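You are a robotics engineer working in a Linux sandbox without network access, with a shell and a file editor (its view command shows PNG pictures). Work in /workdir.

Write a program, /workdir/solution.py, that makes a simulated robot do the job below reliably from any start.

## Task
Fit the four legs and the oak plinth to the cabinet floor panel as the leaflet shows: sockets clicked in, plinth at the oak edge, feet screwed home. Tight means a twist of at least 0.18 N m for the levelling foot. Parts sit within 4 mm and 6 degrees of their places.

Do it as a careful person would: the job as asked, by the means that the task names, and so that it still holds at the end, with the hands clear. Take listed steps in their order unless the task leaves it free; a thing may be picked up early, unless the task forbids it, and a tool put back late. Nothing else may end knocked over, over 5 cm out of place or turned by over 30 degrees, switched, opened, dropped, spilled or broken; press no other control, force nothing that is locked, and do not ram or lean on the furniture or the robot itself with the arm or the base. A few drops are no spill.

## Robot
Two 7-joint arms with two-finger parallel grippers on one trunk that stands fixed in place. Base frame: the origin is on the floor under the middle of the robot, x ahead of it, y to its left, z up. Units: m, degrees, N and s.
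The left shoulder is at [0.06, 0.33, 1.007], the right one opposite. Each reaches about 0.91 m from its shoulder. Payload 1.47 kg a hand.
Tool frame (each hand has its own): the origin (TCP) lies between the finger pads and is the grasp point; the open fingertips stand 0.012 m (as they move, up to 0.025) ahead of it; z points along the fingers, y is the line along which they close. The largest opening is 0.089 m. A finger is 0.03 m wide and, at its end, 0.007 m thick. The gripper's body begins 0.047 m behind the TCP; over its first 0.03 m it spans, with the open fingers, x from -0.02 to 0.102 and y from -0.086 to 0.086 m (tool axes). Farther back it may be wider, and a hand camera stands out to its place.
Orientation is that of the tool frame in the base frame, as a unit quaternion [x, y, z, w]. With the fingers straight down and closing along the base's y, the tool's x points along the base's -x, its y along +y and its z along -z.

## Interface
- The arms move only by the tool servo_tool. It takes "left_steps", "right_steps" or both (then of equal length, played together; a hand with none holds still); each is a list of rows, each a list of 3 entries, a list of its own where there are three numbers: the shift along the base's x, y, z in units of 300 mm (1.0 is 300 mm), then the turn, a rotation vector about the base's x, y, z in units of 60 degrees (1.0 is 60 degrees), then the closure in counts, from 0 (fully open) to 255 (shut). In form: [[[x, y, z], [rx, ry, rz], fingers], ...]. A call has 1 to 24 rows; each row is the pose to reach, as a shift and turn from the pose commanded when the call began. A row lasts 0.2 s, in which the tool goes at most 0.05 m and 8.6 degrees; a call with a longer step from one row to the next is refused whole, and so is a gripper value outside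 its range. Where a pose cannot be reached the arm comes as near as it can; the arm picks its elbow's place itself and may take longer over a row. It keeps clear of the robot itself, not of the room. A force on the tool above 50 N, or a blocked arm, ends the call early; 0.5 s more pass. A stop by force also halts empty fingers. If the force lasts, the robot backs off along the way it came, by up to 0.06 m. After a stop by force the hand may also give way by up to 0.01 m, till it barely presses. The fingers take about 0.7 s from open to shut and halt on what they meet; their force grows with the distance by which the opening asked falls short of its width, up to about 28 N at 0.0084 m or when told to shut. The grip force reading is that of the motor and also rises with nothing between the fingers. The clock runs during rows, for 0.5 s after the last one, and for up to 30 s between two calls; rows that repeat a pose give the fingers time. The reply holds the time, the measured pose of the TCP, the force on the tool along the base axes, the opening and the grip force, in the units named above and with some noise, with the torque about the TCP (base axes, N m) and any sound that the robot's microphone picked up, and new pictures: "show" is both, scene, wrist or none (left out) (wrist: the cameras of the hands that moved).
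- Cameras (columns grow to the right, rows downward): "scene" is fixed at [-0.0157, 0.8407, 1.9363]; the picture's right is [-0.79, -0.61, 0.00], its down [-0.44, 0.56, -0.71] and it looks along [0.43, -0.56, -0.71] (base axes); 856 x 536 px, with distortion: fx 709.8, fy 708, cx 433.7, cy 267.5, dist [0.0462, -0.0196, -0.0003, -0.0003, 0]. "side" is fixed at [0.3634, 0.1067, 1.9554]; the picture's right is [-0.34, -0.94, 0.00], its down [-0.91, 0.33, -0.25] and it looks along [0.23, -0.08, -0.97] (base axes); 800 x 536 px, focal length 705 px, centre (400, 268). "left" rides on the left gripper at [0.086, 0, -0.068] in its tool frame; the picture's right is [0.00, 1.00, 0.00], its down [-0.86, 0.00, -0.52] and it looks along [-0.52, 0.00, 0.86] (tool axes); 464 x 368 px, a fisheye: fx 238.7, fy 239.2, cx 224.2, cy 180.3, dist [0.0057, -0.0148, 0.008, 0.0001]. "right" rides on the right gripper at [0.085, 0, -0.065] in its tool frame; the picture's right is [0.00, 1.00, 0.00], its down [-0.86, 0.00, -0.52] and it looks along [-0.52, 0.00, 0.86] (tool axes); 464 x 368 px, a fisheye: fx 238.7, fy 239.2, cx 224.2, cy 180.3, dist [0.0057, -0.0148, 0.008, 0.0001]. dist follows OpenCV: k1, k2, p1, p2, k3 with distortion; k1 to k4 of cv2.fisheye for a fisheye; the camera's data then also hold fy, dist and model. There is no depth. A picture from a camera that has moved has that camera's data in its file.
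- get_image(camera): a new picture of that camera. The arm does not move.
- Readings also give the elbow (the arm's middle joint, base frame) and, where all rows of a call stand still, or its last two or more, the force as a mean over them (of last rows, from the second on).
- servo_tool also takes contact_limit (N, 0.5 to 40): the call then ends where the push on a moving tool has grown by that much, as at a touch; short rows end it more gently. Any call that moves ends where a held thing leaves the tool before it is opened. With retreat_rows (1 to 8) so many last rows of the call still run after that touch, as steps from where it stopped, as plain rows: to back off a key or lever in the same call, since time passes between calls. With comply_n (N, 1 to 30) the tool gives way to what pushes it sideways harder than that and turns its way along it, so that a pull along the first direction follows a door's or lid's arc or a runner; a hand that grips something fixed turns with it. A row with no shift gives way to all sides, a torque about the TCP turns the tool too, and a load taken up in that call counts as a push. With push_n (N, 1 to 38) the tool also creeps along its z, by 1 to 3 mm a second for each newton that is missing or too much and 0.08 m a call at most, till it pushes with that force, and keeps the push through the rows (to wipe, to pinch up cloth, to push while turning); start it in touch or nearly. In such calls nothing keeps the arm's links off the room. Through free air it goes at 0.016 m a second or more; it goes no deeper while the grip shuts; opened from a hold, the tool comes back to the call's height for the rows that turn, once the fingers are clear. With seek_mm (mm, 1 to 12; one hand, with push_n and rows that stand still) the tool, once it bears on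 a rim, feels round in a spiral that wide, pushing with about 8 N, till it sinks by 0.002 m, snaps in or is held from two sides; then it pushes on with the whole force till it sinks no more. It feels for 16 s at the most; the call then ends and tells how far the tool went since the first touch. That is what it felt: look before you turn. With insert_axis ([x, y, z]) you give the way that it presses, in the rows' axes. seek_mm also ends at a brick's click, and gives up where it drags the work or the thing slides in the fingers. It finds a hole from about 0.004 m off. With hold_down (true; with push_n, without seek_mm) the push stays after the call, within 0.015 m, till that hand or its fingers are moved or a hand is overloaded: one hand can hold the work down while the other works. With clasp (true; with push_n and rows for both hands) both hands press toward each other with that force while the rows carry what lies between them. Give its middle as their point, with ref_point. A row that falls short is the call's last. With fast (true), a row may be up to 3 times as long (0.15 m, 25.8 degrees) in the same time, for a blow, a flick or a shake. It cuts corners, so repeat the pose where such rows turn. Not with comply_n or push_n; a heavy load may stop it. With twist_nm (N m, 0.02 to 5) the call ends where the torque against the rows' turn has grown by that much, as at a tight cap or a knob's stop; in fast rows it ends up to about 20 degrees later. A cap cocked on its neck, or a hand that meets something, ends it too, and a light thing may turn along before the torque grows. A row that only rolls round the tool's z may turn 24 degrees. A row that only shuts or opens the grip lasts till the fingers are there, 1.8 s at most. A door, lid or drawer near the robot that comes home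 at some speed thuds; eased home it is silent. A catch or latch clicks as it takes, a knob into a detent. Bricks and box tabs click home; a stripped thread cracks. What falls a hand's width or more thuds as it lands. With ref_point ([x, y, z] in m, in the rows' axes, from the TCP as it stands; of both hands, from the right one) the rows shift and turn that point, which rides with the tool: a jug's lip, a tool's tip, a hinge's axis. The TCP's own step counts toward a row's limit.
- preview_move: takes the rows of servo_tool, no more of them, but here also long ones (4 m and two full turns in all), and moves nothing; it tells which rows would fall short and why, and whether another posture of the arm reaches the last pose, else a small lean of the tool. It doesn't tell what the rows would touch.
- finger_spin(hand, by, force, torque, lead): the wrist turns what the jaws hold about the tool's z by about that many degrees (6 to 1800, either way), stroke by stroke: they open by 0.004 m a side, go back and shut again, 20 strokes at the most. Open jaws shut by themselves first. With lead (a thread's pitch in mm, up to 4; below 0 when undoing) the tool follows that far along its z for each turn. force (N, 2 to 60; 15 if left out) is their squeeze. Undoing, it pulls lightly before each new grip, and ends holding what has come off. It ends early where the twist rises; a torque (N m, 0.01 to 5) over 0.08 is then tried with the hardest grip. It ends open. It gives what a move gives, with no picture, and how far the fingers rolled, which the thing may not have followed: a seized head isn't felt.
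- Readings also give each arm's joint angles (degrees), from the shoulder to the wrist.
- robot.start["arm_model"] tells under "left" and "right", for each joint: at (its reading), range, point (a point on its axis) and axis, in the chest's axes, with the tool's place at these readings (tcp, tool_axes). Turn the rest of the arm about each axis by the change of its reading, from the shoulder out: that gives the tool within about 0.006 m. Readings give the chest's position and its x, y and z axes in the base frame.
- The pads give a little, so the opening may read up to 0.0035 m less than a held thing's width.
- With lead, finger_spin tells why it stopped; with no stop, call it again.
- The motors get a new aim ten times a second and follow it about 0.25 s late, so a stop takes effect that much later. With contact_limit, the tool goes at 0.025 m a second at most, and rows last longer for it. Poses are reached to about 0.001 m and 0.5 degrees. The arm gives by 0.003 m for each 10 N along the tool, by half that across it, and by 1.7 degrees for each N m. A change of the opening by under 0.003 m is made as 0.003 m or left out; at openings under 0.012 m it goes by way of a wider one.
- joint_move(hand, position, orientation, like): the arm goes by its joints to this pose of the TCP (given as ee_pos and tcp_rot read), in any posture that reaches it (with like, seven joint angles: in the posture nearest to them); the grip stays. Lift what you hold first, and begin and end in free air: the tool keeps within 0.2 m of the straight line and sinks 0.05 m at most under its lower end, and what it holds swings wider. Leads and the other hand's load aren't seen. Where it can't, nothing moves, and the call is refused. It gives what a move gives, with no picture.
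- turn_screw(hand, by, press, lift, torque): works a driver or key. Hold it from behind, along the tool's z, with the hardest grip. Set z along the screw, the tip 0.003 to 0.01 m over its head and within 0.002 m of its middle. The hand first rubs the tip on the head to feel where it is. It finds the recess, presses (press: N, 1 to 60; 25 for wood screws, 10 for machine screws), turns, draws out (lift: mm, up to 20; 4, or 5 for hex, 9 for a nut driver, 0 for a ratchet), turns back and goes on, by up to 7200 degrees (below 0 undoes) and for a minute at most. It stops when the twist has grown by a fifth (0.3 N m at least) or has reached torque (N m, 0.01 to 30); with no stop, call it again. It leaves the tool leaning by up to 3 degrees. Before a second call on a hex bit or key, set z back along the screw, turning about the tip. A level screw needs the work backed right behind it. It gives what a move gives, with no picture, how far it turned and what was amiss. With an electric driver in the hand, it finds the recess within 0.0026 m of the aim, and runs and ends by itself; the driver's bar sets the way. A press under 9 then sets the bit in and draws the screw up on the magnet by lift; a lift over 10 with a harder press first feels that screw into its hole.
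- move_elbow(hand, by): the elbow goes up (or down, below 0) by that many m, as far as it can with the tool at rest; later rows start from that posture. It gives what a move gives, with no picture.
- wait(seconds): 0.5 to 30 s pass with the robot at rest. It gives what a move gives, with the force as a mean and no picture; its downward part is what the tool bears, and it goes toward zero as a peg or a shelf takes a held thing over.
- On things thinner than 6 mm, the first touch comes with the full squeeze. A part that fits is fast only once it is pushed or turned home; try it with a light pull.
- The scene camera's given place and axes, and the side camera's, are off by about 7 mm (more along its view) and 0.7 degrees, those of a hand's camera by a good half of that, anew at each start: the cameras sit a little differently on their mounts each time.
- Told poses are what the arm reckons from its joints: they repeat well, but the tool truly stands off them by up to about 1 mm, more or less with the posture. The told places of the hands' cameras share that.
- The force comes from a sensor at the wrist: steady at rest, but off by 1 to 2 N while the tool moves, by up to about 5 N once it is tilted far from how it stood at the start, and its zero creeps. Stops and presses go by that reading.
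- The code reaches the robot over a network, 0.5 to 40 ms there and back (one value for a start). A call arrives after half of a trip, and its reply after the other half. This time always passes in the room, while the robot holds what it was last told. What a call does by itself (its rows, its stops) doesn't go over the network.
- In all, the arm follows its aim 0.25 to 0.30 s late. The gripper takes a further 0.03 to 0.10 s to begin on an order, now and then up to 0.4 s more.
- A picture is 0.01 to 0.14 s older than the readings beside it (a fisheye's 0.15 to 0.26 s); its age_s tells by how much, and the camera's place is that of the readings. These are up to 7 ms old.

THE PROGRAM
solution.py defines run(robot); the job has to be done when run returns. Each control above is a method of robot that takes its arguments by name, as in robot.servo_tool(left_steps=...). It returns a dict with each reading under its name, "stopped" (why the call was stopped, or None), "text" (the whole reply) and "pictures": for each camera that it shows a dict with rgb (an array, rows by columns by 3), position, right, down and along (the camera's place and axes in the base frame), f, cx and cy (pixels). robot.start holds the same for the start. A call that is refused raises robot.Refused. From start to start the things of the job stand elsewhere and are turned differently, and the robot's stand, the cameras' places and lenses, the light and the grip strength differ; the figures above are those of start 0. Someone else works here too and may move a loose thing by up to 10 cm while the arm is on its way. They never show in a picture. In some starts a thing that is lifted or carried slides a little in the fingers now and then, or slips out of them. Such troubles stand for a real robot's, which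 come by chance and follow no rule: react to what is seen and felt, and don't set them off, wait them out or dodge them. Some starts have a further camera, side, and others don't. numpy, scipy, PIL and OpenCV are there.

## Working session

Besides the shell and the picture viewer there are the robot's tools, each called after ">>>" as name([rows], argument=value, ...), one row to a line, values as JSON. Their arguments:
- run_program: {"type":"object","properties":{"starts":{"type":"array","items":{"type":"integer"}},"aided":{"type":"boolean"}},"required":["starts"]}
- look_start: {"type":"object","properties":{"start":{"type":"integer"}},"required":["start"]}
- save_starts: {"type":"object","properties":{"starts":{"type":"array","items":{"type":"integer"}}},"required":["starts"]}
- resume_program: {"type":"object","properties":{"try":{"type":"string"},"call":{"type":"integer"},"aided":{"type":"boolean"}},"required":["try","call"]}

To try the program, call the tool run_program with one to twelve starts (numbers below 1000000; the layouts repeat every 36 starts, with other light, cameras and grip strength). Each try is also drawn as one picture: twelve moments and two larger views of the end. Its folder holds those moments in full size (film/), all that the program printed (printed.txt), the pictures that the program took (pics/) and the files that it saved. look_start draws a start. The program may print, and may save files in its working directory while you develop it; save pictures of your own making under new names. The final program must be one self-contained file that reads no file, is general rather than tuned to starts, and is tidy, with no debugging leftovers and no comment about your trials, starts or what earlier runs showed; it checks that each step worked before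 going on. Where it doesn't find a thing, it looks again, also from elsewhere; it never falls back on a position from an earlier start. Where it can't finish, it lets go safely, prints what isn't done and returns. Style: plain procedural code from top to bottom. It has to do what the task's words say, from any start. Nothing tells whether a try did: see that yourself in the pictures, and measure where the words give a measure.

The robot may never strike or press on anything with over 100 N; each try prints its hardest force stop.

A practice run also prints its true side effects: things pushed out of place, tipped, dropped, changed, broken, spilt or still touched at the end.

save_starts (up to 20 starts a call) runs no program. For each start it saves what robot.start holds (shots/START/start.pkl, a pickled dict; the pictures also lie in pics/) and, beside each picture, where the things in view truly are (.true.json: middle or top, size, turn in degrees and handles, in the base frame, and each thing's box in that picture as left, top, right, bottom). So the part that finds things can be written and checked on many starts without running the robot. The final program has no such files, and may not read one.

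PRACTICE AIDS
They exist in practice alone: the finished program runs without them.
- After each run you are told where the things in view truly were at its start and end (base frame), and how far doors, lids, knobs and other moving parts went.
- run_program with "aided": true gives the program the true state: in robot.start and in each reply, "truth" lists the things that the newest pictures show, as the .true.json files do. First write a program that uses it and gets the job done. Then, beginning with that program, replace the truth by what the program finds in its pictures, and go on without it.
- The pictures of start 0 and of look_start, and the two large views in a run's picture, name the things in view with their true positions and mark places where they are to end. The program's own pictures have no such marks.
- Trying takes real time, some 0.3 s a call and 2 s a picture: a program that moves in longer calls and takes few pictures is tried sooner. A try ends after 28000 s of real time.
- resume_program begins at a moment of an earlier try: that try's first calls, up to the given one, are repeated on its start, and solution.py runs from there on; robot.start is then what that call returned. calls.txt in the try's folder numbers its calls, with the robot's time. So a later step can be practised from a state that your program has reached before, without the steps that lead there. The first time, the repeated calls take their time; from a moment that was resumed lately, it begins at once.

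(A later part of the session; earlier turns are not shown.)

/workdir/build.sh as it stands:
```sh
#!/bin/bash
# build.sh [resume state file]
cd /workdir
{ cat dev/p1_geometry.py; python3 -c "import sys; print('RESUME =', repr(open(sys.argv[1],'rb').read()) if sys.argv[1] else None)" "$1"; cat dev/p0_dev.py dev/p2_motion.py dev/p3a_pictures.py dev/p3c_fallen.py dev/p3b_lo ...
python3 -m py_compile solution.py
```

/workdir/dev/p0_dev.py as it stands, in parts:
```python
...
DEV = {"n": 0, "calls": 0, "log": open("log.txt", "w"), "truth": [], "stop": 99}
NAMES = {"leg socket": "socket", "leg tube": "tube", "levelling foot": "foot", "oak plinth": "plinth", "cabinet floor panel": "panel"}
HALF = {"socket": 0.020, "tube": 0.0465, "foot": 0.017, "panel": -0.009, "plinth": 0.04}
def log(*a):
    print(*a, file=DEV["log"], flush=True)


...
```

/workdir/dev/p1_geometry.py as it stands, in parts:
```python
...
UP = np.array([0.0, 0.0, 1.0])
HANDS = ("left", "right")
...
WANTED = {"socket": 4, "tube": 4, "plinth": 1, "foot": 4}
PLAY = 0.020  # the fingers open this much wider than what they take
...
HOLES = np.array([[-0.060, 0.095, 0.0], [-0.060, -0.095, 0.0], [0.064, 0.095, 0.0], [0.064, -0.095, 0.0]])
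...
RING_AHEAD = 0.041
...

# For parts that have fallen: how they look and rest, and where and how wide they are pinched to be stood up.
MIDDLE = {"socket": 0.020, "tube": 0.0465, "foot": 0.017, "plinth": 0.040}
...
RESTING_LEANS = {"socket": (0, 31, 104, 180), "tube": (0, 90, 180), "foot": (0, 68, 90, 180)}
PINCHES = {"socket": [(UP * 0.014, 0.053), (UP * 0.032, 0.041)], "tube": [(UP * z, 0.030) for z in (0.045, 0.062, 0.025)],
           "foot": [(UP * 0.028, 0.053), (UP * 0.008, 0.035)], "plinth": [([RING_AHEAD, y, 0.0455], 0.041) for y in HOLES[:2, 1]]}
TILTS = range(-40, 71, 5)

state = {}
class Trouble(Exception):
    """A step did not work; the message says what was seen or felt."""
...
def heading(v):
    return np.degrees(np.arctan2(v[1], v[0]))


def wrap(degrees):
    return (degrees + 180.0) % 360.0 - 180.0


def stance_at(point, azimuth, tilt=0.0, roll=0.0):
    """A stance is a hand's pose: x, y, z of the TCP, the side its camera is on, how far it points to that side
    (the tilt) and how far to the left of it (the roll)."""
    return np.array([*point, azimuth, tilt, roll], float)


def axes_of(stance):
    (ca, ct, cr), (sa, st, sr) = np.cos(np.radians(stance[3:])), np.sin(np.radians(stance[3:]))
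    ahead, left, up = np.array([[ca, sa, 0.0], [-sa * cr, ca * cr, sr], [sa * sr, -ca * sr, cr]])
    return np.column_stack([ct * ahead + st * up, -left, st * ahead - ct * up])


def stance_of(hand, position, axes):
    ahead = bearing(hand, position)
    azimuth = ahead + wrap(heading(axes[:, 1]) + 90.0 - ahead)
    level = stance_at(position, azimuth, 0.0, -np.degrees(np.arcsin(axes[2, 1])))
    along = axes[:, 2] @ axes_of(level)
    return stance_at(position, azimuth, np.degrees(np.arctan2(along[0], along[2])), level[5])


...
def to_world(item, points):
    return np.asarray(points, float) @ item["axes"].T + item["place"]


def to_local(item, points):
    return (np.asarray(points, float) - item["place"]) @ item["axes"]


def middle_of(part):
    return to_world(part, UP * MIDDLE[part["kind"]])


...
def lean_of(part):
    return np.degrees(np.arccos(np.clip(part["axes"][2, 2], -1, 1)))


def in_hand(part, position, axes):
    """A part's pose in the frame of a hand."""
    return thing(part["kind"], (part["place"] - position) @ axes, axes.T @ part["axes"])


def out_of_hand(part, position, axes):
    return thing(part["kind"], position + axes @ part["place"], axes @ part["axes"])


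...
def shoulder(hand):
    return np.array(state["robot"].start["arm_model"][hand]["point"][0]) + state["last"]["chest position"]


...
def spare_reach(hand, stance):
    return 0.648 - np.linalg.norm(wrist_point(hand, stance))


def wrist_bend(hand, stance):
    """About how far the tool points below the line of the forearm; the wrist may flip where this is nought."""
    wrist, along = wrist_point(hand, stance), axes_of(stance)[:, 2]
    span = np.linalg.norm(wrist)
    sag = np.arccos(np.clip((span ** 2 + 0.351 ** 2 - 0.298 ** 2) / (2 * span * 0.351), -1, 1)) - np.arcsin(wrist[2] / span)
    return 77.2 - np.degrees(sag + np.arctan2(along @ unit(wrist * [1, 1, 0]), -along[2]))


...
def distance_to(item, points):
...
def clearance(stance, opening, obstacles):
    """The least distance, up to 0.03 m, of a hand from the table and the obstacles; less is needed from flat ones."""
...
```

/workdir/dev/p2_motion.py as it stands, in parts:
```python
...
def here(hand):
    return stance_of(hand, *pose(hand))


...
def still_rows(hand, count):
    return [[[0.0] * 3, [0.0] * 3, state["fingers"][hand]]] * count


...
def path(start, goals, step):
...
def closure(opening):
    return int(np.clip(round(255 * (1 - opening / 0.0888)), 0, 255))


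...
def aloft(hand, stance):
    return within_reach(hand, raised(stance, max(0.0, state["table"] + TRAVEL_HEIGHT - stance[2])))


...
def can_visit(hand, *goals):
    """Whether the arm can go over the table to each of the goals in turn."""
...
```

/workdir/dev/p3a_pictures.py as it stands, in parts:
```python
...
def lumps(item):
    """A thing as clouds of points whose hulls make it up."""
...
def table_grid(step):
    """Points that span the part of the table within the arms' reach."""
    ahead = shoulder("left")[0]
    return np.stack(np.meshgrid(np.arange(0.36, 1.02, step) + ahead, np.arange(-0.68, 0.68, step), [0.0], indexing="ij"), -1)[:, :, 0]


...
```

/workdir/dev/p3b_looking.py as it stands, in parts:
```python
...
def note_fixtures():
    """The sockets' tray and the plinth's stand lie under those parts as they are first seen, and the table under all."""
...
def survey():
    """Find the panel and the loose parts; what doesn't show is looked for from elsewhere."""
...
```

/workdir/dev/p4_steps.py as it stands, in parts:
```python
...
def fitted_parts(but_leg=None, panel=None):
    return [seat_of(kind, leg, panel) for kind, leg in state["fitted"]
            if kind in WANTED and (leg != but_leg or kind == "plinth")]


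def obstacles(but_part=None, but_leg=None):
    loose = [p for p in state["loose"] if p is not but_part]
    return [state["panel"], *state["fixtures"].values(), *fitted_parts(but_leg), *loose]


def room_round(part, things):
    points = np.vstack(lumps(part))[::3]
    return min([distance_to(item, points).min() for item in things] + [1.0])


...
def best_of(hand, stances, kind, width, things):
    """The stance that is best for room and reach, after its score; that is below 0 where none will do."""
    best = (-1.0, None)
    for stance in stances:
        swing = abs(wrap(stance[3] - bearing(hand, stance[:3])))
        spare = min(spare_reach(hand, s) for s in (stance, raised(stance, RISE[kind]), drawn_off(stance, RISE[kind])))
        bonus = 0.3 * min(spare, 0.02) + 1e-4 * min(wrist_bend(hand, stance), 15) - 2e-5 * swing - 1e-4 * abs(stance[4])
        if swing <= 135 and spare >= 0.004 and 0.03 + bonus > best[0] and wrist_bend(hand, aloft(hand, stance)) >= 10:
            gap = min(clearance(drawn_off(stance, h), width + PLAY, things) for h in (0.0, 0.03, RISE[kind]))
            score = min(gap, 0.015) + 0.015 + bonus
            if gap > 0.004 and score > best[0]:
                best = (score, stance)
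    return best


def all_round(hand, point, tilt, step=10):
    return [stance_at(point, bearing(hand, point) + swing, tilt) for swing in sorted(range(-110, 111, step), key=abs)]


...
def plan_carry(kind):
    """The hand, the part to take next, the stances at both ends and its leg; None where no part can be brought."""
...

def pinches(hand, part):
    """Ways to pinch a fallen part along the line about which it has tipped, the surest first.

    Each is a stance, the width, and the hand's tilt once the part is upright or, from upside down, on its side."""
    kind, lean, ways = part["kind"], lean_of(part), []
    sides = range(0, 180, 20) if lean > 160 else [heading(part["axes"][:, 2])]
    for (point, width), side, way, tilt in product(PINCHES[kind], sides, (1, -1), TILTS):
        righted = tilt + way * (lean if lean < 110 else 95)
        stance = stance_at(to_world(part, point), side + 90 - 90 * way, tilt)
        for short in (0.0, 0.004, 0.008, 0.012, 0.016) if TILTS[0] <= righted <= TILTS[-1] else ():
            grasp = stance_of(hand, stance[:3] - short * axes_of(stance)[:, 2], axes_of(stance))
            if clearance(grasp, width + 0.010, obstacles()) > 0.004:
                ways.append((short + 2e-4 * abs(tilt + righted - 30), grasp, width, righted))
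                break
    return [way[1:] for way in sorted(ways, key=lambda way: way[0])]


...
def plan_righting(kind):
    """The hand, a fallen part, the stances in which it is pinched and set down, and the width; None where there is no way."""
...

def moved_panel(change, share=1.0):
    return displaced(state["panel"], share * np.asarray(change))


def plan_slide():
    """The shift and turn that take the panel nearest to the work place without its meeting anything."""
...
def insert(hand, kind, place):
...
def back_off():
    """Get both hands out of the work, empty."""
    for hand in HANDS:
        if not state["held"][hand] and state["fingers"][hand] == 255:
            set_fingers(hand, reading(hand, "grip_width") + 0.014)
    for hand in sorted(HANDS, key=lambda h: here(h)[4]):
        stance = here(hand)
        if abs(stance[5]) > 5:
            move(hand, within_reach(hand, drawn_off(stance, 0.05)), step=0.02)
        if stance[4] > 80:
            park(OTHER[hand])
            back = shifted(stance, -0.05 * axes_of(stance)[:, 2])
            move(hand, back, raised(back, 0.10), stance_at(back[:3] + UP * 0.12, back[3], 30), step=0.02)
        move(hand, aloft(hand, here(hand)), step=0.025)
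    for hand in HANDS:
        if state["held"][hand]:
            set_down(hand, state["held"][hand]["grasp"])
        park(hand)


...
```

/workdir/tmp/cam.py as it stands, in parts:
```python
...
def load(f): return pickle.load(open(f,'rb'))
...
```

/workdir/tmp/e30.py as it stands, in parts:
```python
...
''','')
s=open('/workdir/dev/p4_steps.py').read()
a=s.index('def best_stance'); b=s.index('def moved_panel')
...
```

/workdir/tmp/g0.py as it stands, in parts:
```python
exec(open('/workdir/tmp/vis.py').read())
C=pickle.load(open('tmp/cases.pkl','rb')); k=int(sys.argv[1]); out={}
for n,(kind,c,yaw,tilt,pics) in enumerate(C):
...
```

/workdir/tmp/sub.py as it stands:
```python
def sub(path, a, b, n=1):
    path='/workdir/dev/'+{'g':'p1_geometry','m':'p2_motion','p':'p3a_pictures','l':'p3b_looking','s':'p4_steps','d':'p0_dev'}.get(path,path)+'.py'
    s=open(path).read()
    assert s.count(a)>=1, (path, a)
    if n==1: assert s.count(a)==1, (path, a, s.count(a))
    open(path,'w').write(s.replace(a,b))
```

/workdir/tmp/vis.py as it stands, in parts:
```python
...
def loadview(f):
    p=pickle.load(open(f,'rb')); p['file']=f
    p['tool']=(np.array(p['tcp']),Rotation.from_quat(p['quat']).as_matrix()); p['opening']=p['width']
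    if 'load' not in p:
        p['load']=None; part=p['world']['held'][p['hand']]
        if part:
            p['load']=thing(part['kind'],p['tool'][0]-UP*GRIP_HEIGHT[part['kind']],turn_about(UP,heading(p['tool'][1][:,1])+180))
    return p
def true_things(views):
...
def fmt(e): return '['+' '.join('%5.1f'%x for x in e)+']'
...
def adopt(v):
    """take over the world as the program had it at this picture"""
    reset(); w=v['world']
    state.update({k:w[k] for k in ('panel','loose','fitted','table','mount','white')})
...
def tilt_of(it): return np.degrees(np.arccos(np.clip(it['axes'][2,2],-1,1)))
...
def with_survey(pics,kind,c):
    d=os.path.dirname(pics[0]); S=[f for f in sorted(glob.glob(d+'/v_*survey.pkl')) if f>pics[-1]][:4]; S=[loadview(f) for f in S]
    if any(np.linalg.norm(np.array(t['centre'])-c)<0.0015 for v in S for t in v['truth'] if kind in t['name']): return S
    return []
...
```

```bash
cd /workdir && cat > tmp/g1.py <<'EOF'
exec(open('/workdir/tmp/vis.py').read())
C=pickle.load(open('tmp/cases.pkl','rb')); F={**pickle.load(open('tmp/fits0.pkl','rb')),**pickle.load(open('tmp/fits1.pkl','rb'))}
kinds=sys.argv[1].split(',')
for n,(kind,c,yaw,tilt,pics) in enumerate(C):
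    it,sc,known=F[n]
    if kind not in kinds or abs(tilt_of(it)-tilt)>10 or (tilt==0 and kind!='plinth') or (sys.argv[2:] and str(n) not in sys.argv[2:]): continue
    d=os.path.dirname(pics[0]); V=[loadview(f) for f in sorted(glob.glob(d+'/v_*survey.pkl'))[:4]]
    w=loadview(pics[0]); adopt(w); T=true_things(V); state['loose']=[t for t in T if t['kind']!='panel']; note_fixtures()
    plinth=[t for t in T if t['kind']=='plinth']
    order=list(WANTED); before=order[:order.index(kind)]
    state['fitted']=[(k,l) for k in before for l in range(WANTED[k])]
    state['loose']=[k for k in known if k['kind'] not in before]+[dict(it,stray=True)]+(plinth if kind in('socket','tube') else [])
    if kind=='plinth':
        p=state['panel']; state['panel']=moved_panel(plan_slide())
    elif kind=='foot' and min(distance_to(f,np.vstack(lumps(it))).min() for f in fitted_parts())<0: state['fitted']=[]
    t0=time.time(); r=plan_carry(kind) if kind=='plinth' else None
    if r: o='CARRY %s %s loc %s -> %s'%(r[0],fmt(r[2]*[1e3,1e3,1e3,1,1,1]),fmt(1000*to_local(it,r[2][:3])),fmt(r[3][3:]))
    else:
        r=plan_righting(kind)
        o='RIGHT %s %s -> %s w%.0f'%(r[0],fmt((r[2]*[1e3,1e3,1e3,1,1,1])[:5]),fmt((r[3]*[1e3,1e3,1e3,1,1,1])[:5]),1000*r[4]) if r else 'NONE pinches %s'%[len(pinches(h,state['loose'][[i for i,p in enumerate(state['loose']) if 'stray' in p][0]])) for h in HANDS]
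    print(n,kind,c,'%.0f'%tilt_of(it),o.replace('  ',' ').replace('.0 ',' '),'%.0fs'%(time.time()-t0),flush=True)
EOF
(OMP_NUM_THREADS=1 python3 tmp/g1.py plinth,foot > tmp/g1a.txt 2>&1 & OMP_NUM_THREADS=1 python3 tmp/g1.py tube,socket > tmp/g1b.txt 2>&1; wait); cat tmp/g1a.txt tmp/g1b.txt
```

```text
0 plinth [0.577, -0.302, 0.778] 85 RIGHT right [640.2 -371.6 794.6 44 55.0] -> [600.1 -350 784.8 -112.1 -30.5] w41 1s
4 plinth [0.694, -0.309, 0.78] 0 CARRY right [680 -330.9 801.6 -28 15.2  0.2] loc [ -0  0 62.0] -> [-90 15 -0.0] 1s
8 plinth [0.711, -0.405, 0.767] 52 CARRY right [710.9 -393.2 806.7  0.2 -0.1 -52.3] loc [ -0  0 74.0] -> [-90  0 -0.0] 1s
11 plinth [0.719, -0.282, 0.771] 22 CARRY right [730.2 -308.7 800.4 -34.1 25.2 -21.9] loc [ 0 -25 62.0] -> [-90 25 -0.0] 1s
14 foot [0.53, -0.328, 0.763] 70 RIGHT right [530.8 -317.4 764.8 76.6 -5.0] -> [570.1 -320 768.1 67.1 64.6] w53 1s
15 foot [0.774, -0.263, 0.763] 70 NONE pinches [16, 16] 1s
21 plinth [0.713, -0.405, 0.767] 53 CARRY right [709.8 -394.6 806.7 -1.7  1.9 -53.2] loc [ -0 -0 74.0] -> [-90  0 -0.0] 1s
26 plinth [0.716, -0.439, 0.808] 28 CARRY right [714.5 -466.2 802.9  0.1 14.6 28.3] loc [ 0  0 50.0] -> [-90 15 -0.0] 1s
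30 foot [0.595, 0.009, 0.781] 68 RIGHT left [583.7 15.6 787.2 -31.9 35.0] -> [600.1 190 771.7 -36.5 -33.3] w53 0s
31 foot [0.603, 0.123, 0.763] 67 RIGHT left [609.4 132.7 766.5 57.5 -20.0] -> [600.1 130 768.4 -86.3 47.1] w53 1s
32 plinth [0.704, -0.405, 0.806] 0 CARRY right [708.1 -431.9 818.3  4.8 -0.3 -0.3] loc [ -0 -0 50.0] -> [-90  0 -0.0] 1s
37 foot [0.685, -0.327, 0.757] 178 NONE pinches [0, 0] 9s
38 plinth [0.631, -0.33, 0.779] 94 RIGHT right [689.6 -406.5 798.6 -136 -25.0] -> [600.1 -350 786.8 63.9 69.4] w41 1s
43 foot [0.743, -0.095, 0.775] 179 NONE pinches [0, 0] 8s
44 plinth [0.685, -0.207, 0.787] 32 NONE pinches [0, 0] 3s
50 foot [0.758, -0.335, 0.763] 64 RIGHT right [767 -327.2 768.8 43.1  0.0] -> [600.1 -350 769.1 63.9 64.2] w53 1s
51 plinth [0.756, -0.478, 0.77] 69 CARRY right [722.8 -478.2 801.7 -143.3 21.4 68.5] loc [ -0 25 74.0] -> [ 90 25 -0.0] 1s
56 foot [0.691, -0.075, 0.775] 179 NONE pinches [0, 0] 9s
57 plinth [0.666, -0.392, 0.787] 69 RIGHT right [577 -366.4 801.5 74 50.0] -> [600.1 -290 786 114.2 -18.9] w41 1s
62 foot [0.807, -0.263, 0.757] 179 NONE pinches [0, 0] 7s
2 tube [0.606, 0.247, 0.763] 86 RIGHT left [607.3 246.3 770.8  2.1 -30.0] -> [600.1 250 788.8 -74.4 56.0] w30 0s
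3 tube [0.671, 0.297, 0.773] 89 RIGHT left [669.9 289.7 788 -94.6 -30.0] -> [600.1 280 792.6 -71.3 58.8] w30 0s
5 socket [0.606, 0.115, 0.765] 103 NONE pinches [0, 0] 0s
10 tube [0.659, 0.022, 0.773] 91 NONE pinches [0, 0] 1s
12 socket [0.681, 0.361, 0.76] 33 NONE pinches [0, 0] 3s
17 tube [0.7, 0.412, 0.755] 88 NONE pinches [6, 6] 1s
24 tube [0.572, 0.194, 0.755] 89 NONE pinches [0, 0] 2s
27 socket [0.555, 0.498, 0.765] 107 NONE pinches [1, 1] 0s
29 tube [0.558, 0.157, 0.755] 89 NONE pinches [0, 0] 1s
34 socket [0.638, 0.095, 0.765] 103 NONE pinches [0, 0] 1s
35 tube [0.603, 0.163, 0.755] 88 NONE pinches [0, 0] 1s
36 tube [0.704, 0.144, 0.755] 89 NONE pinches [0, 0] 1s
42 tube [0.55, 0.158, 0.755] 90 NONE pinches [0, 0] 1s
47 tube [0.572, 0.337, 0.755] 90 RIGHT left [566.4 340.7 771.5 126.3 -30.0] -> [600.1 310 794.2 -68.1 59.6] w30 0s
48 tube [0.675, 0.088, 0.755] 89 NONE pinches [0, 0] 1s
53 tube [0.595, -0.084, 0.773] 92 NONE pinches [6, 6] 1s
54 tube [0.54, 0.058, 0.755] 90 NONE pinches [0, 0] 1s
55 tube [0.634, 0.153, 0.755] 89 NONE pinches [0, 0] 1s
60 tube [0.685, 0.217, 0.773] 89 RIGHT left [676.6 230 789 -55.1 -25.0] -> [600.1 190 772.5 51.5 64.3] w30 1s
61 tube [0.643, 0.111, 0.755] 89 NONE pinches [0, 0] 1s
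```

```bash
cd /workdir && python3 - <<'EOF'
import json,glob
for s in (0,5):
    seen=set()
    for f in glob.glob(f'shots/{s}/pics/*.true.json'):
        for t in json.load(open(f))['things']:
            if not any(k in t['name'] for k in ('socket','tube','foot')) and t['name'] not in seen:
                seen.add(t['name']); print(s,{k:v for k,v in t.items() if k!='box'})
EOF
```

```text
0 {'name': 'cabinet floor panel', 'centre': [0.721, -0.051, 0.749], 'size': [0.3, 0.244, 0.018], 'yaw': -90.0, 'tilt': 0, 'foot_top_z': [0.74, 0.758]}
0 {'name': 'oak plinth', 'centre': [0.715, -0.419, 0.788], 'size': [0.3, 0.068, 0.08], 'yaw': 0.0, 'tilt': 0, 'foot_top_z': [0.748, 0.828]}
5 {'name': 'cabinet floor panel', 'centre': [0.679, -0.089, 0.749], 'size': [0.3, 0.244, 0.018], 'yaw': -92.0, 'tilt': 0, 'foot_top_z': [0.74, 0.758]}
5 {'name': 'oak plinth', 'centre': [0.715, -0.419, 0.788], 'size': [0.3, 0.068, 0.08], 'yaw': 0.0, 'tilt': 0, 'foot_top_z': [0.748, 0.828]}
```

View /workdir/start0/pics/000_scene.png

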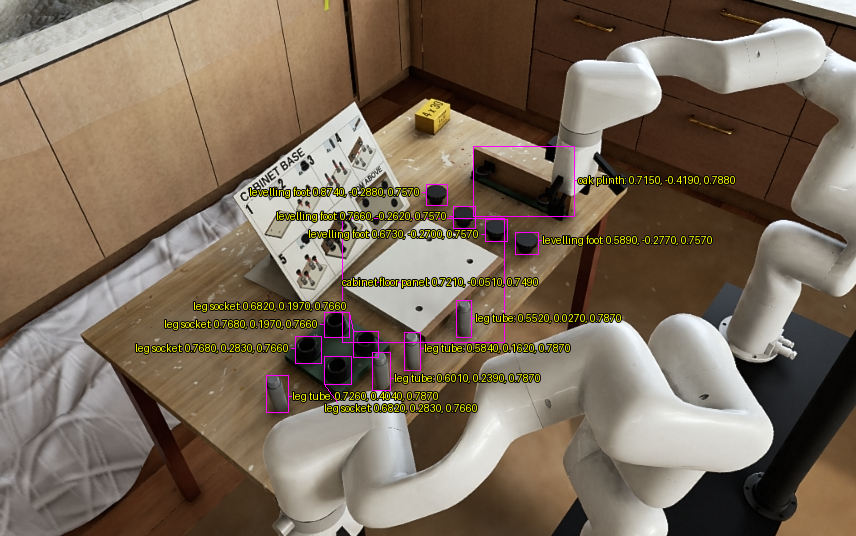

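```bash
cd /workdir && cat > tmp/e31.py <<'EOF'
import sys; sys.path.insert(0,'/workdir/tmp')
from sub import sub
sub('g','''PINCHES = {"socket": [(UP * 0.014, 0.053), (UP * 0.032, 0.041)], "tube": [(UP * z, 0.030) for z in (0.045, 0.062, 0.025)],
           "foot": [(UP * 0.028, 0.053), (UP * 0.008, 0.035)], "plinth": [([RING_AHEAD, y, 0.0455], 0.041) for y in HOLES[:2, 1]]}
TILTS = range(-40, 71, 5)
''','''PINCHES = {"socket": [(UP * 0.014, 0.053, 0.016), (UP * 0.034, 0.041, 0.020)],
           "tube": [(UP * z, 0.030, 0.024) for z in (0.045, 0.062, 0.025)],
           "foot": [(UP * 0.028, 0.053, 0.016), (UP * 0.004, 0.035, 0.020)],
           "plinth": [([RING_AHEAD, y, 0.0455], 0.041, 0.012) for y in HOLES[:2, 1]]}
TILTS = range(-45, 81, 5)
''')
sub('g','''# For parts that have fallen: how they look and rest, and where and how wide they are pinched to be stood up.''','''# For parts that have fallen: how they look and rest, and how they are pinched to be stood up
# (the point, the width there, and how far short of it the TCP may stay).''')
sub('s','if stance[4] > 80:','if stance[4] > TILTS[-1] + 3:')
s=open('/workdir/dev/p4_steps.py').read()
a=s.index('def pinches'); b=s.index('def moved_panel')
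s=s[:a]+'''def pinches(hand, part, turn):
    """Ways to pinch a fallen part along the line about which it has tipped, the surest first.

    Each is a stance, the width, and the hand's tilt once it has turned the part so far towards the upright."""
    kind, ways = part["kind"], []
    sides = range(0, 180, 20) if lean_of(part) > 160 else [heading(part["axes"][:, 2])]
    for (point, width, most), side, way, tilt in product(PINCHES[kind], sides, (1, -1), TILTS):
        stance, turned = stance_at(to_world(part, point), side + 90 - 90 * way, tilt), tilt + way * turn
        for short in np.arange(0.0, most + 0.001, 0.004) if TILTS[0] <= turned <= TILTS[-1] else ():
            grasp = stance_of(hand, stance[:3] - short * axes_of(stance)[:, 2], axes_of(stance))
            if clearance(grasp, width + 0.010, [part]) > 0.003:
                ways.append((short + 2e-4 * abs(tilt + turned - 30), grasp, width, turned))
                break
    return [way[1:] for way in sorted(ways, key=lambda way: way[0])]


def free_stance(hand, part, grasp, width, tilt):
    """A stance at this tilt in which a pinched part rests on the table with the most room round it, or None."""
    load, things = in_hand(part, grasp[:3], axes_of(grasp)), obstacles(but_part=part)
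    spots = table_grid(0.03).reshape(-1, 3) + UP * state["table"]
    room = np.min([distance_to(item, spots) for item in things], axis=0) * (state["table top"].find_simplex(spots[:, :2]) >= 0)
    height = -np.vstack(lumps(out_of_hand(load, 0 * UP, axes_of(stance_at(UP, 0, tilt)))))[:, 2].min()
    for spot in spots[np.argsort(-room)[:(room > 0.035).sum()]] + UP * height:
        for stance in all_round(hand, spot, tilt, 22):
            placed = out_of_hand(load, spot, axes_of(stance))
            if (best_of(hand, [stance], part["kind"], width, things)[0] > 0.025 and room_round(placed, things) > 0.015
                    and state["table top"].find_simplex(middle_of(placed)[:2]) >= 0):
                return stance
    return None


def plan_righting(kind):
    """The hand, a fallen part, the stances in which it is pinched and set down, and the width; or None.

    A part that is upside down is first laid on its side, and one that is hemmed in is first moved as it lies."""
    for share, part in product((1, 0), [p for p in state["loose"] if p["kind"] == kind and lean_of(p) > 5]):
        turn, things = share * (lean_of(part) if lean_of(part) < 110 else 95), obstacles(but_part=part)
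        for hand in sorted(HANDS, key=lambda h: np.linalg.norm(shoulder(h) - part["place"])):
            workable = (way for way in pinches(hand, part, turn) if best_of(hand, way[:1], kind, way[1], things)[0] > 0)
            for grasp, width, tilt in islice(workable, 8):
                place = free_stance(hand, part, grasp, width, tilt)
                if place is not None and can_visit(hand, grasp, place):
                    return hand, part, grasp, place, width
    return None


'''+s[b:]
s=s.replace("if gap > 0.004 and score > best[0]","if gap > 0.003 and score > best[0]")
open('/workdir/dev/p4_steps.py','w').write(s)
EOF
python3 tmp/e31.py && python3 - <<'EOF'
s=open('/workdir/tmp/g1.py').read()
a=s.index("    t0=time.time(); r=")
s=s[:a]+'''    t0=time.time(); o=''; f=lambda s,n=5:'['+' '.join('%.0f'%x for x in (s*[1e3,1e3,1e3,1,1,1])[:n])+']'
    for k in range(4):
        it=state['loose'][[i for i,p in enumerate(state['loose']) if 'stray' in p][0]]
        r=plan_carry(kind) if kind=='plinth' else None
        if r: o+='CARRY %s %s loc %s'%(r[0],f(r[2],6),np.round(1000*to_local(it,r[2][:3]))); break
        if kind!='plinth' and lean_of(it)<12: o+='UP'; break
        r=plan_righting(kind)
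        if not r: o+='NONE'; break
        o+='%s %s>%s w%.0f | '%(r[0][0],f(r[2]),f(r[3]),1000*r[4])
        it.update(out_of_hand(in_hand(it,r[2][:3],axes_of(r[2])),r[3][:3],axes_of(r[3])))
    print(n,kind,c,tilt,o,'%.0fs'%(time.time()-t0),flush=True)
'''
open('/workdir/tmp/g1.py','w').write(s)
EOF
(OMP_NUM_THREADS=1 python3 tmp/g1.py plinth,foot > tmp/g1a.txt 2>&1 & OMP_NUM_THREADS=1 python3 tmp/g1.py tube,socket > tmp/g1b.txt 2>&1; wait); cat tmp/g1a.txt tmp/g1b.txt
```

```text
0 plinth [0.577, -0.302, 0.778] 89 r [640 -372 795 -136 -30]>[570 -320 785 67 55] w41 | CARRY right [674 -317 813 -22 -0 -0] loc [ 0. -0. 74.] 1s
4 plinth [0.694, -0.309, 0.78] 0 CARRY right [680 -331 802 -28 15 0] loc [-0.  0. 62.] 1s
8 plinth [0.711, -0.405, 0.767] 53 CARRY right [711 -393 807 0 -0 -52] loc [-0.  0. 74.] 1s
11 plinth [0.719, -0.282, 0.771] 22 CARRY right [730 -309 800 -34 25 -22] loc [  0. -25.  62.] 1s
14 foot [0.53, -0.328, 0.763] 67 r [531 -317 765 77 -5]>[570 -320 768 67 65] w53 | UP 0s
15 foot [0.774, -0.263, 0.763] 67 NONE 0s
21 plinth [0.713, -0.405, 0.767] 53 CARRY right [710 -395 807 -2 2 -53] loc [-0. -0. 74.] 1s
26 plinth [0.716, -0.439, 0.808] 29 CARRY right [714 -466 803 0 15 28] loc [ 0.  0. 50.] 1s
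30 foot [0.595, 0.009, 0.781] 67 l [586 14 784 -32 35]>[570 130 768 -21 -33] w53 | UP 0s
31 foot [0.603, 0.123, 0.763] 67 l [609 133 766 57 -20]>[570 130 768 -87 47] w53 | UP 0s
32 plinth [0.704, -0.405, 0.806] 0 CARRY right [708 -432 818 5 -0 -0] loc [-0. -0. 50.] 1s
37 foot [0.685, -0.327, 0.757] 180 r [685 -329 783 20 10]>[540 -320 783 1 10] w35 | r [550 -320 785 -0 -30]>[540 -320 772 -65 65] w35 | r [556 -355 767 -66 -25]>[540 -320 768 -65 62] w53 | UP 7s
38 plinth [0.631, -0.33, 0.779] 89 r [691 -405 795 -136 -30]>[690 -290 785 92 64] w41 | CARRY right [783 -244 790 3 15 -0] loc [-0. -0. 50.] 2s
43 foot [0.743, -0.095, 0.775] 180 r [739 -87 801 120 -30]>[810 -320 772 67 65] w35 | r [824 -287 770 67 35]>[840 -320 770 1 35] w53 | r [842 -320 767 1 20]>[840 -320 767 1 20] w53 | r [840 -320 767 1 15]>[840 -320 767 1 15] w53 |  1s
44 plinth [0.685, -0.207, 0.787] 32 CARRY right [693 -235 810 -42 32 -31] loc [  0. -25.  50.] 1s
50 foot [0.758, -0.335, 0.763] 67 r [767 -327 769 43 0]>[570 -320 769 -65 64] w53 | UP 0s
51 plinth [0.756, -0.478, 0.77] 61 CARRY right [723 -478 802 -143 21 68] loc [-0. 25. 74.] 1s
56 foot [0.691, -0.075, 0.775] 180 l [693 -67 802 80 -30]>[570 -320 772 -8 65] w35 | r [608 -325 767 -8 -20]>[570 -320 768 67 64] w53 | UP 1s
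57 plinth [0.666, -0.392, 0.787] 71 r [577 -366 802 -106 -20]>[570 -290 786 -62 49] w41 | CARRY right [673 -279 791 30 0 -0] loc [-0. -0. 50.] 1s
62 foot [0.807, -0.263, 0.757] 180 r [800 -265 788 20 30]>[570 -320 785 1 30] w35 | r [574 -313 785 120 -30]>[570 -320 772 67 65] w35 | r [585 -284 767 68 20]>[570 -320 767 1 20] w53 | r [570 -320 767 1 -20]>[570 -320 769 67 65] w53 |  3s
2 tube [0.606, 0.247, 0.763] 80 l [622 247 769 2 -20]>[570 -320 803 -96 66] w30 | UP 0s
3 tube [0.671, 0.297, 0.773] 90 l [671 300 784 85 60]>[570 250 782 -9 -29] w30 | UP 0s
5 socket [0.606, 0.115, 0.765] 104 NONE 1s
10 tube [0.659, 0.022, 0.773] 90 NONE 1s
12 socket [0.681, 0.361, 0.76] 30 NONE 1s
17 tube [0.7, 0.412, 0.755] 90 l [700 412 768 7 -10]>[630 400 787 -59 78] w30 | UP 0s
24 tube [0.572, 0.194, 0.755] 90 l [570 195 769 -38 10]>[660 370 768 4 10] w30 | l [649 369 770 4 -25]>[660 370 772 -62 64] w30 | UP 1s
27 socket [0.555, 0.498, 0.765] 104 l [554 502 766 -69 15]>[660 100 768 89 15] w53 | l [660 100 768 89 15]>[660 100 768 89 15] w53 | l [660 100 768 89 15]>[660 100 768 89 15] w53 | l [660 100 768 89 15]>[660 100 768 89 15] w53 |  2s
29 tube [0.558, 0.157, 0.755] 90 r [527 175 768 -29 60]>[570 100 823 -48 -29] w30 | UP 0s
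34 socket [0.638, 0.095, 0.765] 104 l [639 89 764 98 10]>[540 -200 767 -48 10] w53 | r [540 -200 767 -48 15]>[540 -200 767 15 15] w53 | r [540 -200 767 15 15]>[540 -200 767 15 15] w53 | r [540 -200 767 15 15]>[540 -200 767 15 15] w53 |  3s
35 tube [0.603, 0.163, 0.755] 90 NONE 2s
36 tube [0.704, 0.144, 0.755] 90 NONE 1s
42 tube [0.55, 0.158, 0.755] 90 l [565 142 766 -43 0]>[570 340 767 67 0] w30 | l [560 317 770 -113 -20]>[570 340 790 -65 70] w30 | UP 1s
47 tube [0.572, 0.337, 0.755] 90 l [566 341 772 126 -30]>[570 -230 794 -92 60] w30 | UP 0s
48 tube [0.675, 0.088, 0.755] 90 NONE 1s
53 tube [0.595, -0.084, 0.773] 90 NONE 1s
54 tube [0.54, 0.058, 0.755] 90 r [516 61 772 176 -30]>[570 280 812 6 60] w30 | UP 0s
55 tube [0.634, 0.153, 0.755] 90 NONE 1s
60 tube [0.685, 0.217, 0.773] 90 NONE 1s
61 tube [0.643, 0.111, 0.755] 90 NONE 1s
```

```bash
cd /workdir && python3 - <<'EOF'
import sys; sys.path.insert(0,'/workdir/tmp')
from sub import sub
sub('s','''    for spot in spots[np.argsort(-room)[:(room > 0.035).sum()]] + UP * height:''','''    for k in sorted(np.flatnonzero(room > 0.03), key=lambda k: 0.2 * np.linalg.norm(spots[k] - shoulder(hand)) - min(room[k], 0.08)):
        spot = spots[k] + UP * height''')
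s=open('/workdir/tmp/g1.py').read()
s=s.replace("if not r: o+='NONE'; break","""if not r:
            th=obstacles(but_part=it); o+='NONE room %.3f '%room_round(it,[t for t in th if t['kind'] in WANTED])
            for h in HANDS:
                P_=pinches(h,it,0); o+=' %d/%d gap %.4f'%(sum(best_of(h,w[:1],kind,w[1],th)[0]>0 for w in P_),len(P_),max([clearance(w[0],w[1]+PLAY,th) for w in P_]+[-1]))
            break""")
open('/workdir/tmp/g1.py','w').write(s)
EOF
(OMP_NUM_THREADS=1 python3 tmp/g1.py foot 15 37 43 62 56 > tmp/g1a.txt 2>&1 & OMP_NUM_THREADS=1 python3 tmp/g1.py tube 10 35 36 48 53 55 60 61 > tmp/g1b.txt 2>&1; wait); cat tmp/g1a.txt tmp/g1b.txt
```

```text
15 foot [0.774, -0.263, 0.763] 67 NONE room 0.022  0/51 gap 0.0093 0/51 gap 0.0093 1s
37 foot [0.685, -0.327, 0.757] 180 r [685 -329 783 20 10]>[540 -320 783 1 10] w35 | r [550 -320 785 -0 -30]>[540 -320 772 -65 65] w35 | r [556 -355 767 -66 -25]>[540 -320 768 -65 62] w53 | UP 7s
43 foot [0.743, -0.095, 0.775] 180 r [739 -87 801 120 -30]>[570 -320 772 67 65] w35 | r [585 -285 767 67 20]>[570 -320 767 -65 20] w53 | r [570 -320 767 -65 -25]>[570 -320 768 67 61] w53 | UP 1s
56 foot [0.691, -0.075, 0.775] 180 l [693 -67 802 80 -30]>[570 310 772 -68 65] w35 | l [584 274 767 -69 -25]>[570 310 768 -68 59] w53 | UP 1s
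62 foot [0.807, -0.263, 0.757] 180 r [800 -265 788 20 30]>[570 -320 785 1 30] w35 | r [574 -313 785 120 -30]>[570 -320 772 67 65] w35 | r [585 -284 767 68 20]>[570 -320 767 1 20] w53 | r [570 -320 767 1 -20]>[570 -320 769 67 65] w53 |  4s
10 tube [0.659, 0.022, 0.773] 90 NONE room 0.011  0/150 gap -0.0083 0/150 gap -0.0083 3s
35 tube [0.603, 0.163, 0.755] 90 NONE room 0.024  0/122 gap 0.0013 0/122 gap 0.0013 4s
36 tube [0.704, 0.144, 0.755] 90 NONE room 0.072  0/124 gap -0.0299 0/124 gap -0.0299 3s
48 tube [0.675, 0.088, 0.755] 90 NONE room 0.034  0/132 gap -0.0141 0/132 gap -0.0141 3s
53 tube [0.595, -0.084, 0.773] 90 NONE room 0.042  0/150 gap 0.0035 0/150 gap 0.0035 3s
55 tube [0.634, 0.153, 0.755] 90 NONE room 0.066  0/132 gap 0.0093 0/132 gap 0.0093 3s
60 tube [0.685, 0.217, 0.773] 90 NONE room 0.056  0/150 gap -0.0012 0/150 gap -0.0012 2s
61 tube [0.643, 0.111, 0.755] 90 NONE room 0.007  0/132 gap 0.0025 0/132 gap 0.0025 3s
```

```bash
cd /workdir && cat > tmp/g2.py <<'EOF'
import sys; sys.argv=['x','foot','15']
exec(open('/workdir/tmp/g1.py').read())
n=15; kind='foot'; h='right'
it=[p for p in state['loose'] if 'stray' in p][0]; th=obstacles(but_part=it)
print([(t['kind'],t['place']) for t in state['loose']], state['panel']['place'])
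for g,w,t in pinches(h,it,0)[:30]:
    print(g,w,'%.3f'%spare_reach(h,g),'%.0f'%wrist_bend(h,aloft(h,g)),['%.4f'%clearance(g,w+PLAY,[o]) +o['kind'] for o in th if clearance(g,w+PLAY,[o])<0.006])
EOF
python3 tmp/g2.py 2>&1 | cut -c1-200
```

```text
15 foot [0.774, -0.263, 0.763] 67 NONE room 0.022  0/51 gap 0.0093 0/51 gap 0.0093 1s
[('foot', array([ 0.702, -0.255,  0.74 ])), ('foot', array([ 0.855, -0.331,  0.74 ])), ('foot', array([ 0.7573, -0.2676,  0.7603]))] [ 0.6748 -0.0759  0.7581]
[ 0.7827 -0.2609  0.77   14.9657 15.      0.    ] 0.053 0.058 61 ['-0.0217panel', '-0.0001tube']
[   0.7827   -0.2609    0.77   -165.0343   15.        0.    ] 0.053 -0.068 101 ['-0.0095panel']
[ 0.7827 -0.2609  0.77   14.9657 10.      0.    ] 0.053 0.039 73 ['-0.0207panel', '0.0026tube']
[ 0.7827 -0.2609  0.77   14.9657 20.      0.    ] 0.053 0.076 51 ['-0.0196panel', '-0.0002tube']
[   0.7827   -0.2609    0.77   -165.0343   10.        0.    ] 0.053 -0.046 97 ['-0.0114panel']
[   0.7827   -0.2609    0.77   -165.0343   20.        0.    ] 0.053 -0.090 107 ['-0.0072panel']
[ 0.7827 -0.2609  0.77   14.9657  5.      0.    ] 0.053 0.019 80 ['-0.0177panel']
[ 0.7827 -0.2609  0.77   14.9657 25.      0.    ] 0.053 0.092 42 ['-0.0178panel', '-0.0002tube']
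[   0.7827   -0.2609    0.77   -165.0343    5.        0.    ] 0.053 -0.024 90 ['-0.0131panel']
[   0.7827   -0.2609    0.77   -165.0343   25.        0.    ] 0.053 -0.112 110 ['-0.0106panel']
[ 0.7827 -0.2609  0.77   14.9657  0.      0.    ] 0.053 -0.002 85 ['-0.0144panel']
[ 0.7827 -0.2609  0.77   14.9657 30.      0.    ] 0.053 0.106 33 ['-0.0161panel', '-0.0001tube']
[   0.7827   -0.2609    0.77   -165.0343    0.        0.    ] 0.053 -0.002 85 ['-0.0144panel']
[   0.7827   -0.2609    0.77   -165.0343   30.        0.    ] 0.053 -0.134 115 ['-0.0141panel']
[ 0.7827 -0.2609  0.77   14.9657 -5.      0.    ] 0.053 -0.024 90 ['-0.0131panel']
[ 0.7827 -0.2609  0.77   14.9657 35.      0.    ] 0.053 0.118 24 ['-0.0114panel', '0.0042socket', '-0.0002tube']
[   0.7827   -0.2609    0.77   -165.0343   -5.        0.    ] 0.053 0.019 80 ['-0.0177panel']
[   0.7827   -0.2609    0.77   -165.0343   35.        0.    ] 0.053 -0.155 119 ['-0.0141panel']
[  0.7827  -0.2609   0.77    14.9657 -10.       0.    ] 0.053 -0.046 97 ['-0.0114panel']
[ 0.7827 -0.2609  0.77   14.9657 40.      0.    ] 0.053 0.127 15 ['-0.0107panel', '0.0024socket', '-0.0002tube']
[   0.7827   -0.2609    0.77   -165.0343  -10.        0.    ] 0.053 0.039 73 ['-0.0207panel', '0.0026tube']
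[   0.7827   -0.2609    0.77   -165.0343   40.        0.    ] 0.053 -0.176 134 ['-0.0127panel']
[  0.7827  -0.2609   0.77    14.9657 -15.       0.    ] 0.053 -0.068 101 ['-0.0095panel']
[ 0.7827 -0.2609  0.77   14.9657 45.      0.    ] 0.053 0.133 6 ['-0.0121panel', '0.0023socket', '-0.0001tube']
[   0.7827   -0.2609    0.77   -165.0343  -15.        0.    ] 0.053 0.058 61 ['-0.0217panel', '-0.0001tube']
[   0.7827   -0.2609    0.77   -165.0343   45.        0.    ] 0.053 -0.197 138 ['-0.0109panel']
[  0.7827  -0.2609   0.77    14.9657 -20.       0.    ] 0.053 -0.090 107 ['-0.0072panel']
[ 0.7827 -0.2609  0.77   14.9657 50.      0.    ] 0.053 0.135 -2 ['-0.0132panel', '0.0023socket', '-0.0001tube', '0.0032foot']
[   0.7827   -0.2609    0.77   -165.0343  -20.        0.    ] 0.053 0.076 51 ['-0.0196panel', '-0.0002tube']
[   0.7827   -0.2609    0.77   -165.0343   50.        0.    ] 0.053 -0.216 141 ['-0.0119panel', '0.0056foot']
```

```bash
cd /workdir && python3 - <<'EOF'
import sys; sys.path.insert(0,'/workdir/tmp')
from sub import sub
sub('s','''    kind, ways = part["kind"], []
''','''    kind, things, ways = part["kind"], obstacles(but_part=part), []
''')
sub('s','''            if clearance(grasp, width + 0.010, [part]) > 0.003:''','''            if clearance(grasp, width + 0.010, [part]) > 0.003 and best_of(hand, [grasp], kind, width, things)[0] > 0:''')
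sub('s','''        turn, things = share * (lean_of(part) if lean_of(part) < 110 else 95), obstacles(but_part=part)
        for hand in sorted(HANDS, key=lambda h: np.linalg.norm(shoulder(h) - part["place"])):
            workable = (way for way in pinches(hand, part, turn) if best_of(hand, way[:1], kind, way[1], things)[0] > 0)
            for grasp, width, tilt in islice(workable, 8):''','''        turn = share * (lean_of(part) if lean_of(part) < 110 else 95)
        for hand in sorted(HANDS, key=lambda h: np.linalg.norm(shoulder(h) - part["place"])):
            for grasp, width, tilt in pinches(hand, part, turn)[:8]:''')
sub('g','from itertools import islice, permutations, product','from itertools import permutations, product')
sub('d','''"err", np.round(1000 * (item["place"] - t["place"]), 1), "%.1f" % wrap(heading(item["axes"][:, 0]) - heading(t["axes"][:, 0]))] if t else []))''',
 '''"err", np.round(1000 * (item["place"] - t["place"]), 1), "%.1f" % wrap(heading(item["axes"][:, 0]) - heading(t["axes"][:, 0]))] if t and what not in ("guess", "stray") else []))
    if what in ("guess", "stray") and c:
        centre = to_world(item, [0.028 * (item["kind"] == "plinth"), 0, HALF[item["kind"]]])
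        t = min(c, key=lambda t: np.linalg.norm(t["centre"] - centre))
        log("  STRAYERR", what, np.round(1000 * (centre - t["centre"]), 1), "lean %.0f/%d" % (lean_of(item), t["tilt"]))''')
sub('d','axes), tilt=t["tilt"])','axes), tilt=t["tilt"], centre=np.array(t["centre"]))')
sub('d','log("TILTED", t["kind"], t["place"], t["tilt"])','log("TILTED", t["kind"], t["centre"], t["tilt"])')
sub('d','''(DEV["truth"] if tag in ("survey", "cal") else [])''','''(DEV["truth"] if tag in ("survey", "cal", "look_closer") else [])''')
EOF
cat > dev/x_drop.py <<'EOF'


DEV.update(drop_in=None, rng=np.random.default_rng(), takes={})
plain_play, plain_take, plain_survey = play, take, survey


def take(hand, part, grasp, width):
    kind = part["kind"]
    n = DEV["takes"].get(kind, 0) + ("stray" not in part)
    DEV["takes"][kind] = n
    DEV["drop_in"] = int(DEV["rng"].integers(*DEV["drops"][kind, n])) if (kind, n) in DEV["drops"] and "stray" not in part else None
    plain_take(hand, part, grasp, width)


def survey():
    r = state["robot"].get_image(camera="scene")
    DEV["calls"] += 1
    DEV["truth"] = []
    log("TRUTH", [(NAMES[t["name"]], t["centre"], t["tilt"]) for t in r["truth"] if t["name"] in NAMES and (t["tilt"] > 3 or t["centre"][2] < 0.7 or "plinth" in t["name"])])
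    if any(t["name"] in NAMES and t["centre"][2] < 0.7 for t in r["truth"]):
        raise RuntimeError("on the floor")
    plain_survey()


def play(rows, **options):
    """Development only: let the held part go after so many rows of its carry."""
    for hand in rows:
        part = state["held"][hand]
        if part and DEV["drop_in"] is not None:
            if len(rows[hand]) <= DEV["drop_in"] and not options:
                DEV["drop_in"] -= len(rows[hand])
                continue
            k, DEV["drop_in"] = DEV["drop_in"], None
            some = rows[hand] if not options else still_rows(hand, 1)
            some = (some + some[-1:] * 2)[:min(k + 2, 24)]
            some = [[a, b, closure(part["width"] + 0.012) if i >= len(some) - 2 else c] for i, (a, b, c) in enumerate(some)]
            plain_play({hand: some})
            log("LET FALL", part["kind"], here(hand))
            plain_play({hand: still_rows(hand, 1)})
            state["held"][hand], state["last at"][part["kind"]] = None, here(hand)[:3]
            raise Trouble("the part slipped (test)")
    return plain_play(rows, **options)
EOF
sed -i 's/P_=pinches(h,it,0); o+=.*/pass/' tmp/g1.py
(OMP_NUM_THREADS=1 python3 tmp/g1.py plinth,foot > tmp/g1a.txt 2>&1 & OMP_NUM_THREADS=1 python3 tmp/g1.py tube > tmp/g1b.txt 2>&1; wait); cat tmp/g1a.txt tmp/g1b.txt | grep -v "^[0-9]* plinth.*[0-9] CARRY" | cut -c1-230
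```

```text
0 plinth [0.577, -0.302, 0.778] 89 r [640 -372 795 -136 -30]>[570 -320 785 67 55] w41 | CARRY right [674 -317 813 -22 -0 -0] loc [ 0. -0. 74.] 1s
14 foot [0.53, -0.328, 0.763] 67 r [531 -317 765 77 -5]>[570 -320 768 67 65] w53 | UP 0s
15 foot [0.774, -0.263, 0.763] 67 r [782 -261 782 15 5]>[570 -320 779 1 5] w53 | r [571 -320 767 1 -20]>[570 -320 768 67 50] w53 | UP 2s
30 foot [0.595, 0.009, 0.781] 67 l [586 14 784 -32 35]>[570 280 768 38 -33] w53 | UP 0s
31 foot [0.603, 0.123, 0.763] 67 l [609 133 766 57 -20]>[570 280 768 -72 47] w53 | UP 0s
37 foot [0.685, -0.327, 0.757] 180 r [685 -329 783 20 10]>[540 -320 783 1 10] w35 | r [550 -320 785 -0 -30]>[540 -320 772 -65 65] w35 | r [556 -355 767 -66 -25]>[540 -320 768 -65 62] w53 | UP 9s
38 plinth [0.631, -0.33, 0.779] 89 r [691 -405 795 -136 -30]>[570 -320 785 67 64] w41 | CARRY right [674 -317 790 -21 -0 -0] loc [ 0. -0. 50.] 2s
43 foot [0.743, -0.095, 0.775] 180 r [739 -87 801 120 -30]>[570 -320 772 67 65] w35 | r [585 -285 767 67 20]>[570 -320 767 -65 20] w53 | r [570 -320 767 -65 -25]>[570 -320 768 67 61] w53 | UP 3s
50 foot [0.758, -0.335, 0.763] 67 r [767 -327 769 43 0]>[570 -320 769 -65 64] w53 | UP 0s
56 foot [0.691, -0.075, 0.775] 180 l [693 -67 802 80 -30]>[570 310 772 -68 65] w35 | l [584 274 767 -69 -25]>[570 310 768 -68 59] w53 | UP 2s
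57 plinth [0.666, -0.392, 0.787] 71 r [577 -366 802 -106 -20]>[570 -290 786 -62 49] w41 | CARRY right [673 -279 791 30 0 -0] loc [-0. -0. 50.] 1s
62 foot [0.807, -0.263, 0.757] 180 r [801 -264 793 20 20]>[570 -320 790 1 20] w35 | r [573 -313 785 120 -30]>[570 -320 772 67 65] w35 | r [585 -284 767 68 20]>[570 -320 767 1 20] w53 | r [570 -320 767 1 -20]>[570 -320 769 67 65] w
2 tube [0.606, 0.247, 0.763] 80 l [622 247 769 2 -20]>[570 280 803 -72 66] w30 | UP 0s
3 tube [0.671, 0.297, 0.773] 90 l [670 294 785 -95 -20]>[570 280 789 -72 69] w30 | UP 1s
10 tube [0.659, 0.022, 0.773] 90 l [649 54 793 -73 30]>[630 370 776 -18 30] w30 | l [667 358 770 -18 -25]>[630 370 791 -62 66] w30 | UP 4s
17 tube [0.7, 0.412, 0.755] 90 l [700 412 768 7 -10]>[570 250 787 -75 78] w30 | UP 0s
24 tube [0.572, 0.194, 0.755] 90 l [570 195 769 -38 10]>[660 370 768 4 10] w30 | l [649 369 770 4 -25]>[660 370 772 -62 64] w30 | UP 3s
29 tube [0.558, 0.157, 0.755] 90 r [527 175 768 -29 60]>[570 -380 823 -72 -29] w30 | UP 1s
35 tube [0.603, 0.163, 0.755] 90 NONE room 0.024  4s
36 tube [0.704, 0.144, 0.755] 90 NONE room 0.072  2s
42 tube [0.55, 0.158, 0.755] 90 l [565 142 766 -43 0]>[570 340 767 67 0] w30 | l [560 317 770 -113 -20]>[570 340 790 -65 70] w30 | UP 2s
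47 tube [0.572, 0.337, 0.755] 90 l [566 341 772 126 -30]>[600 310 794 -68 60] w30 | UP 0s
48 tube [0.675, 0.088, 0.755] 90 NONE room 0.034  2s
53 tube [0.595, -0.084, 0.773] 90 r [593 -90 789 -106 -30]>[600 -350 793 -68 62] w30 | UP 2s
54 tube [0.54, 0.058, 0.755] 90 r [516 61 772 176 -30]>[660 -350 812 -90 60] w30 | UP 1s
55 tube [0.634, 0.153, 0.755] 90 l [613 175 779 -46 20]>[570 310 778 -46 20] w30 | l [607 272 770 -46 -30]>[570 310 810 -68 59] w30 | UP 2s
60 tube [0.685, 0.217, 0.773] 90 l [686 217 786 -55 -15]>[570 130 789 45 74] w30 | UP 0s
61 tube [0.643, 0.111, 0.755] 90 l [632 133 776 -64 10]>[570 310 776 -46 10] w30 | l [604 275 771 -46 -30]>[570 310 811 -68 59] w30 | UP 2s
```

```bash
cd /workdir && ./build.sh && cat dev/x_drop.py >> solution.py && cat >> solution.py <<'EOF'
DEV["stop"] = 13
DEV["drops"] = {("plinth", 1): (3, 12), ("foot", 1): (5, 14), ("foot", 3): (5, 14)}
EOF
python3 -m py_compile solution.py && python3 -m pyflakes solution.py 2>&1 | head
```

```text
python3.13: No module named pyflakes
```

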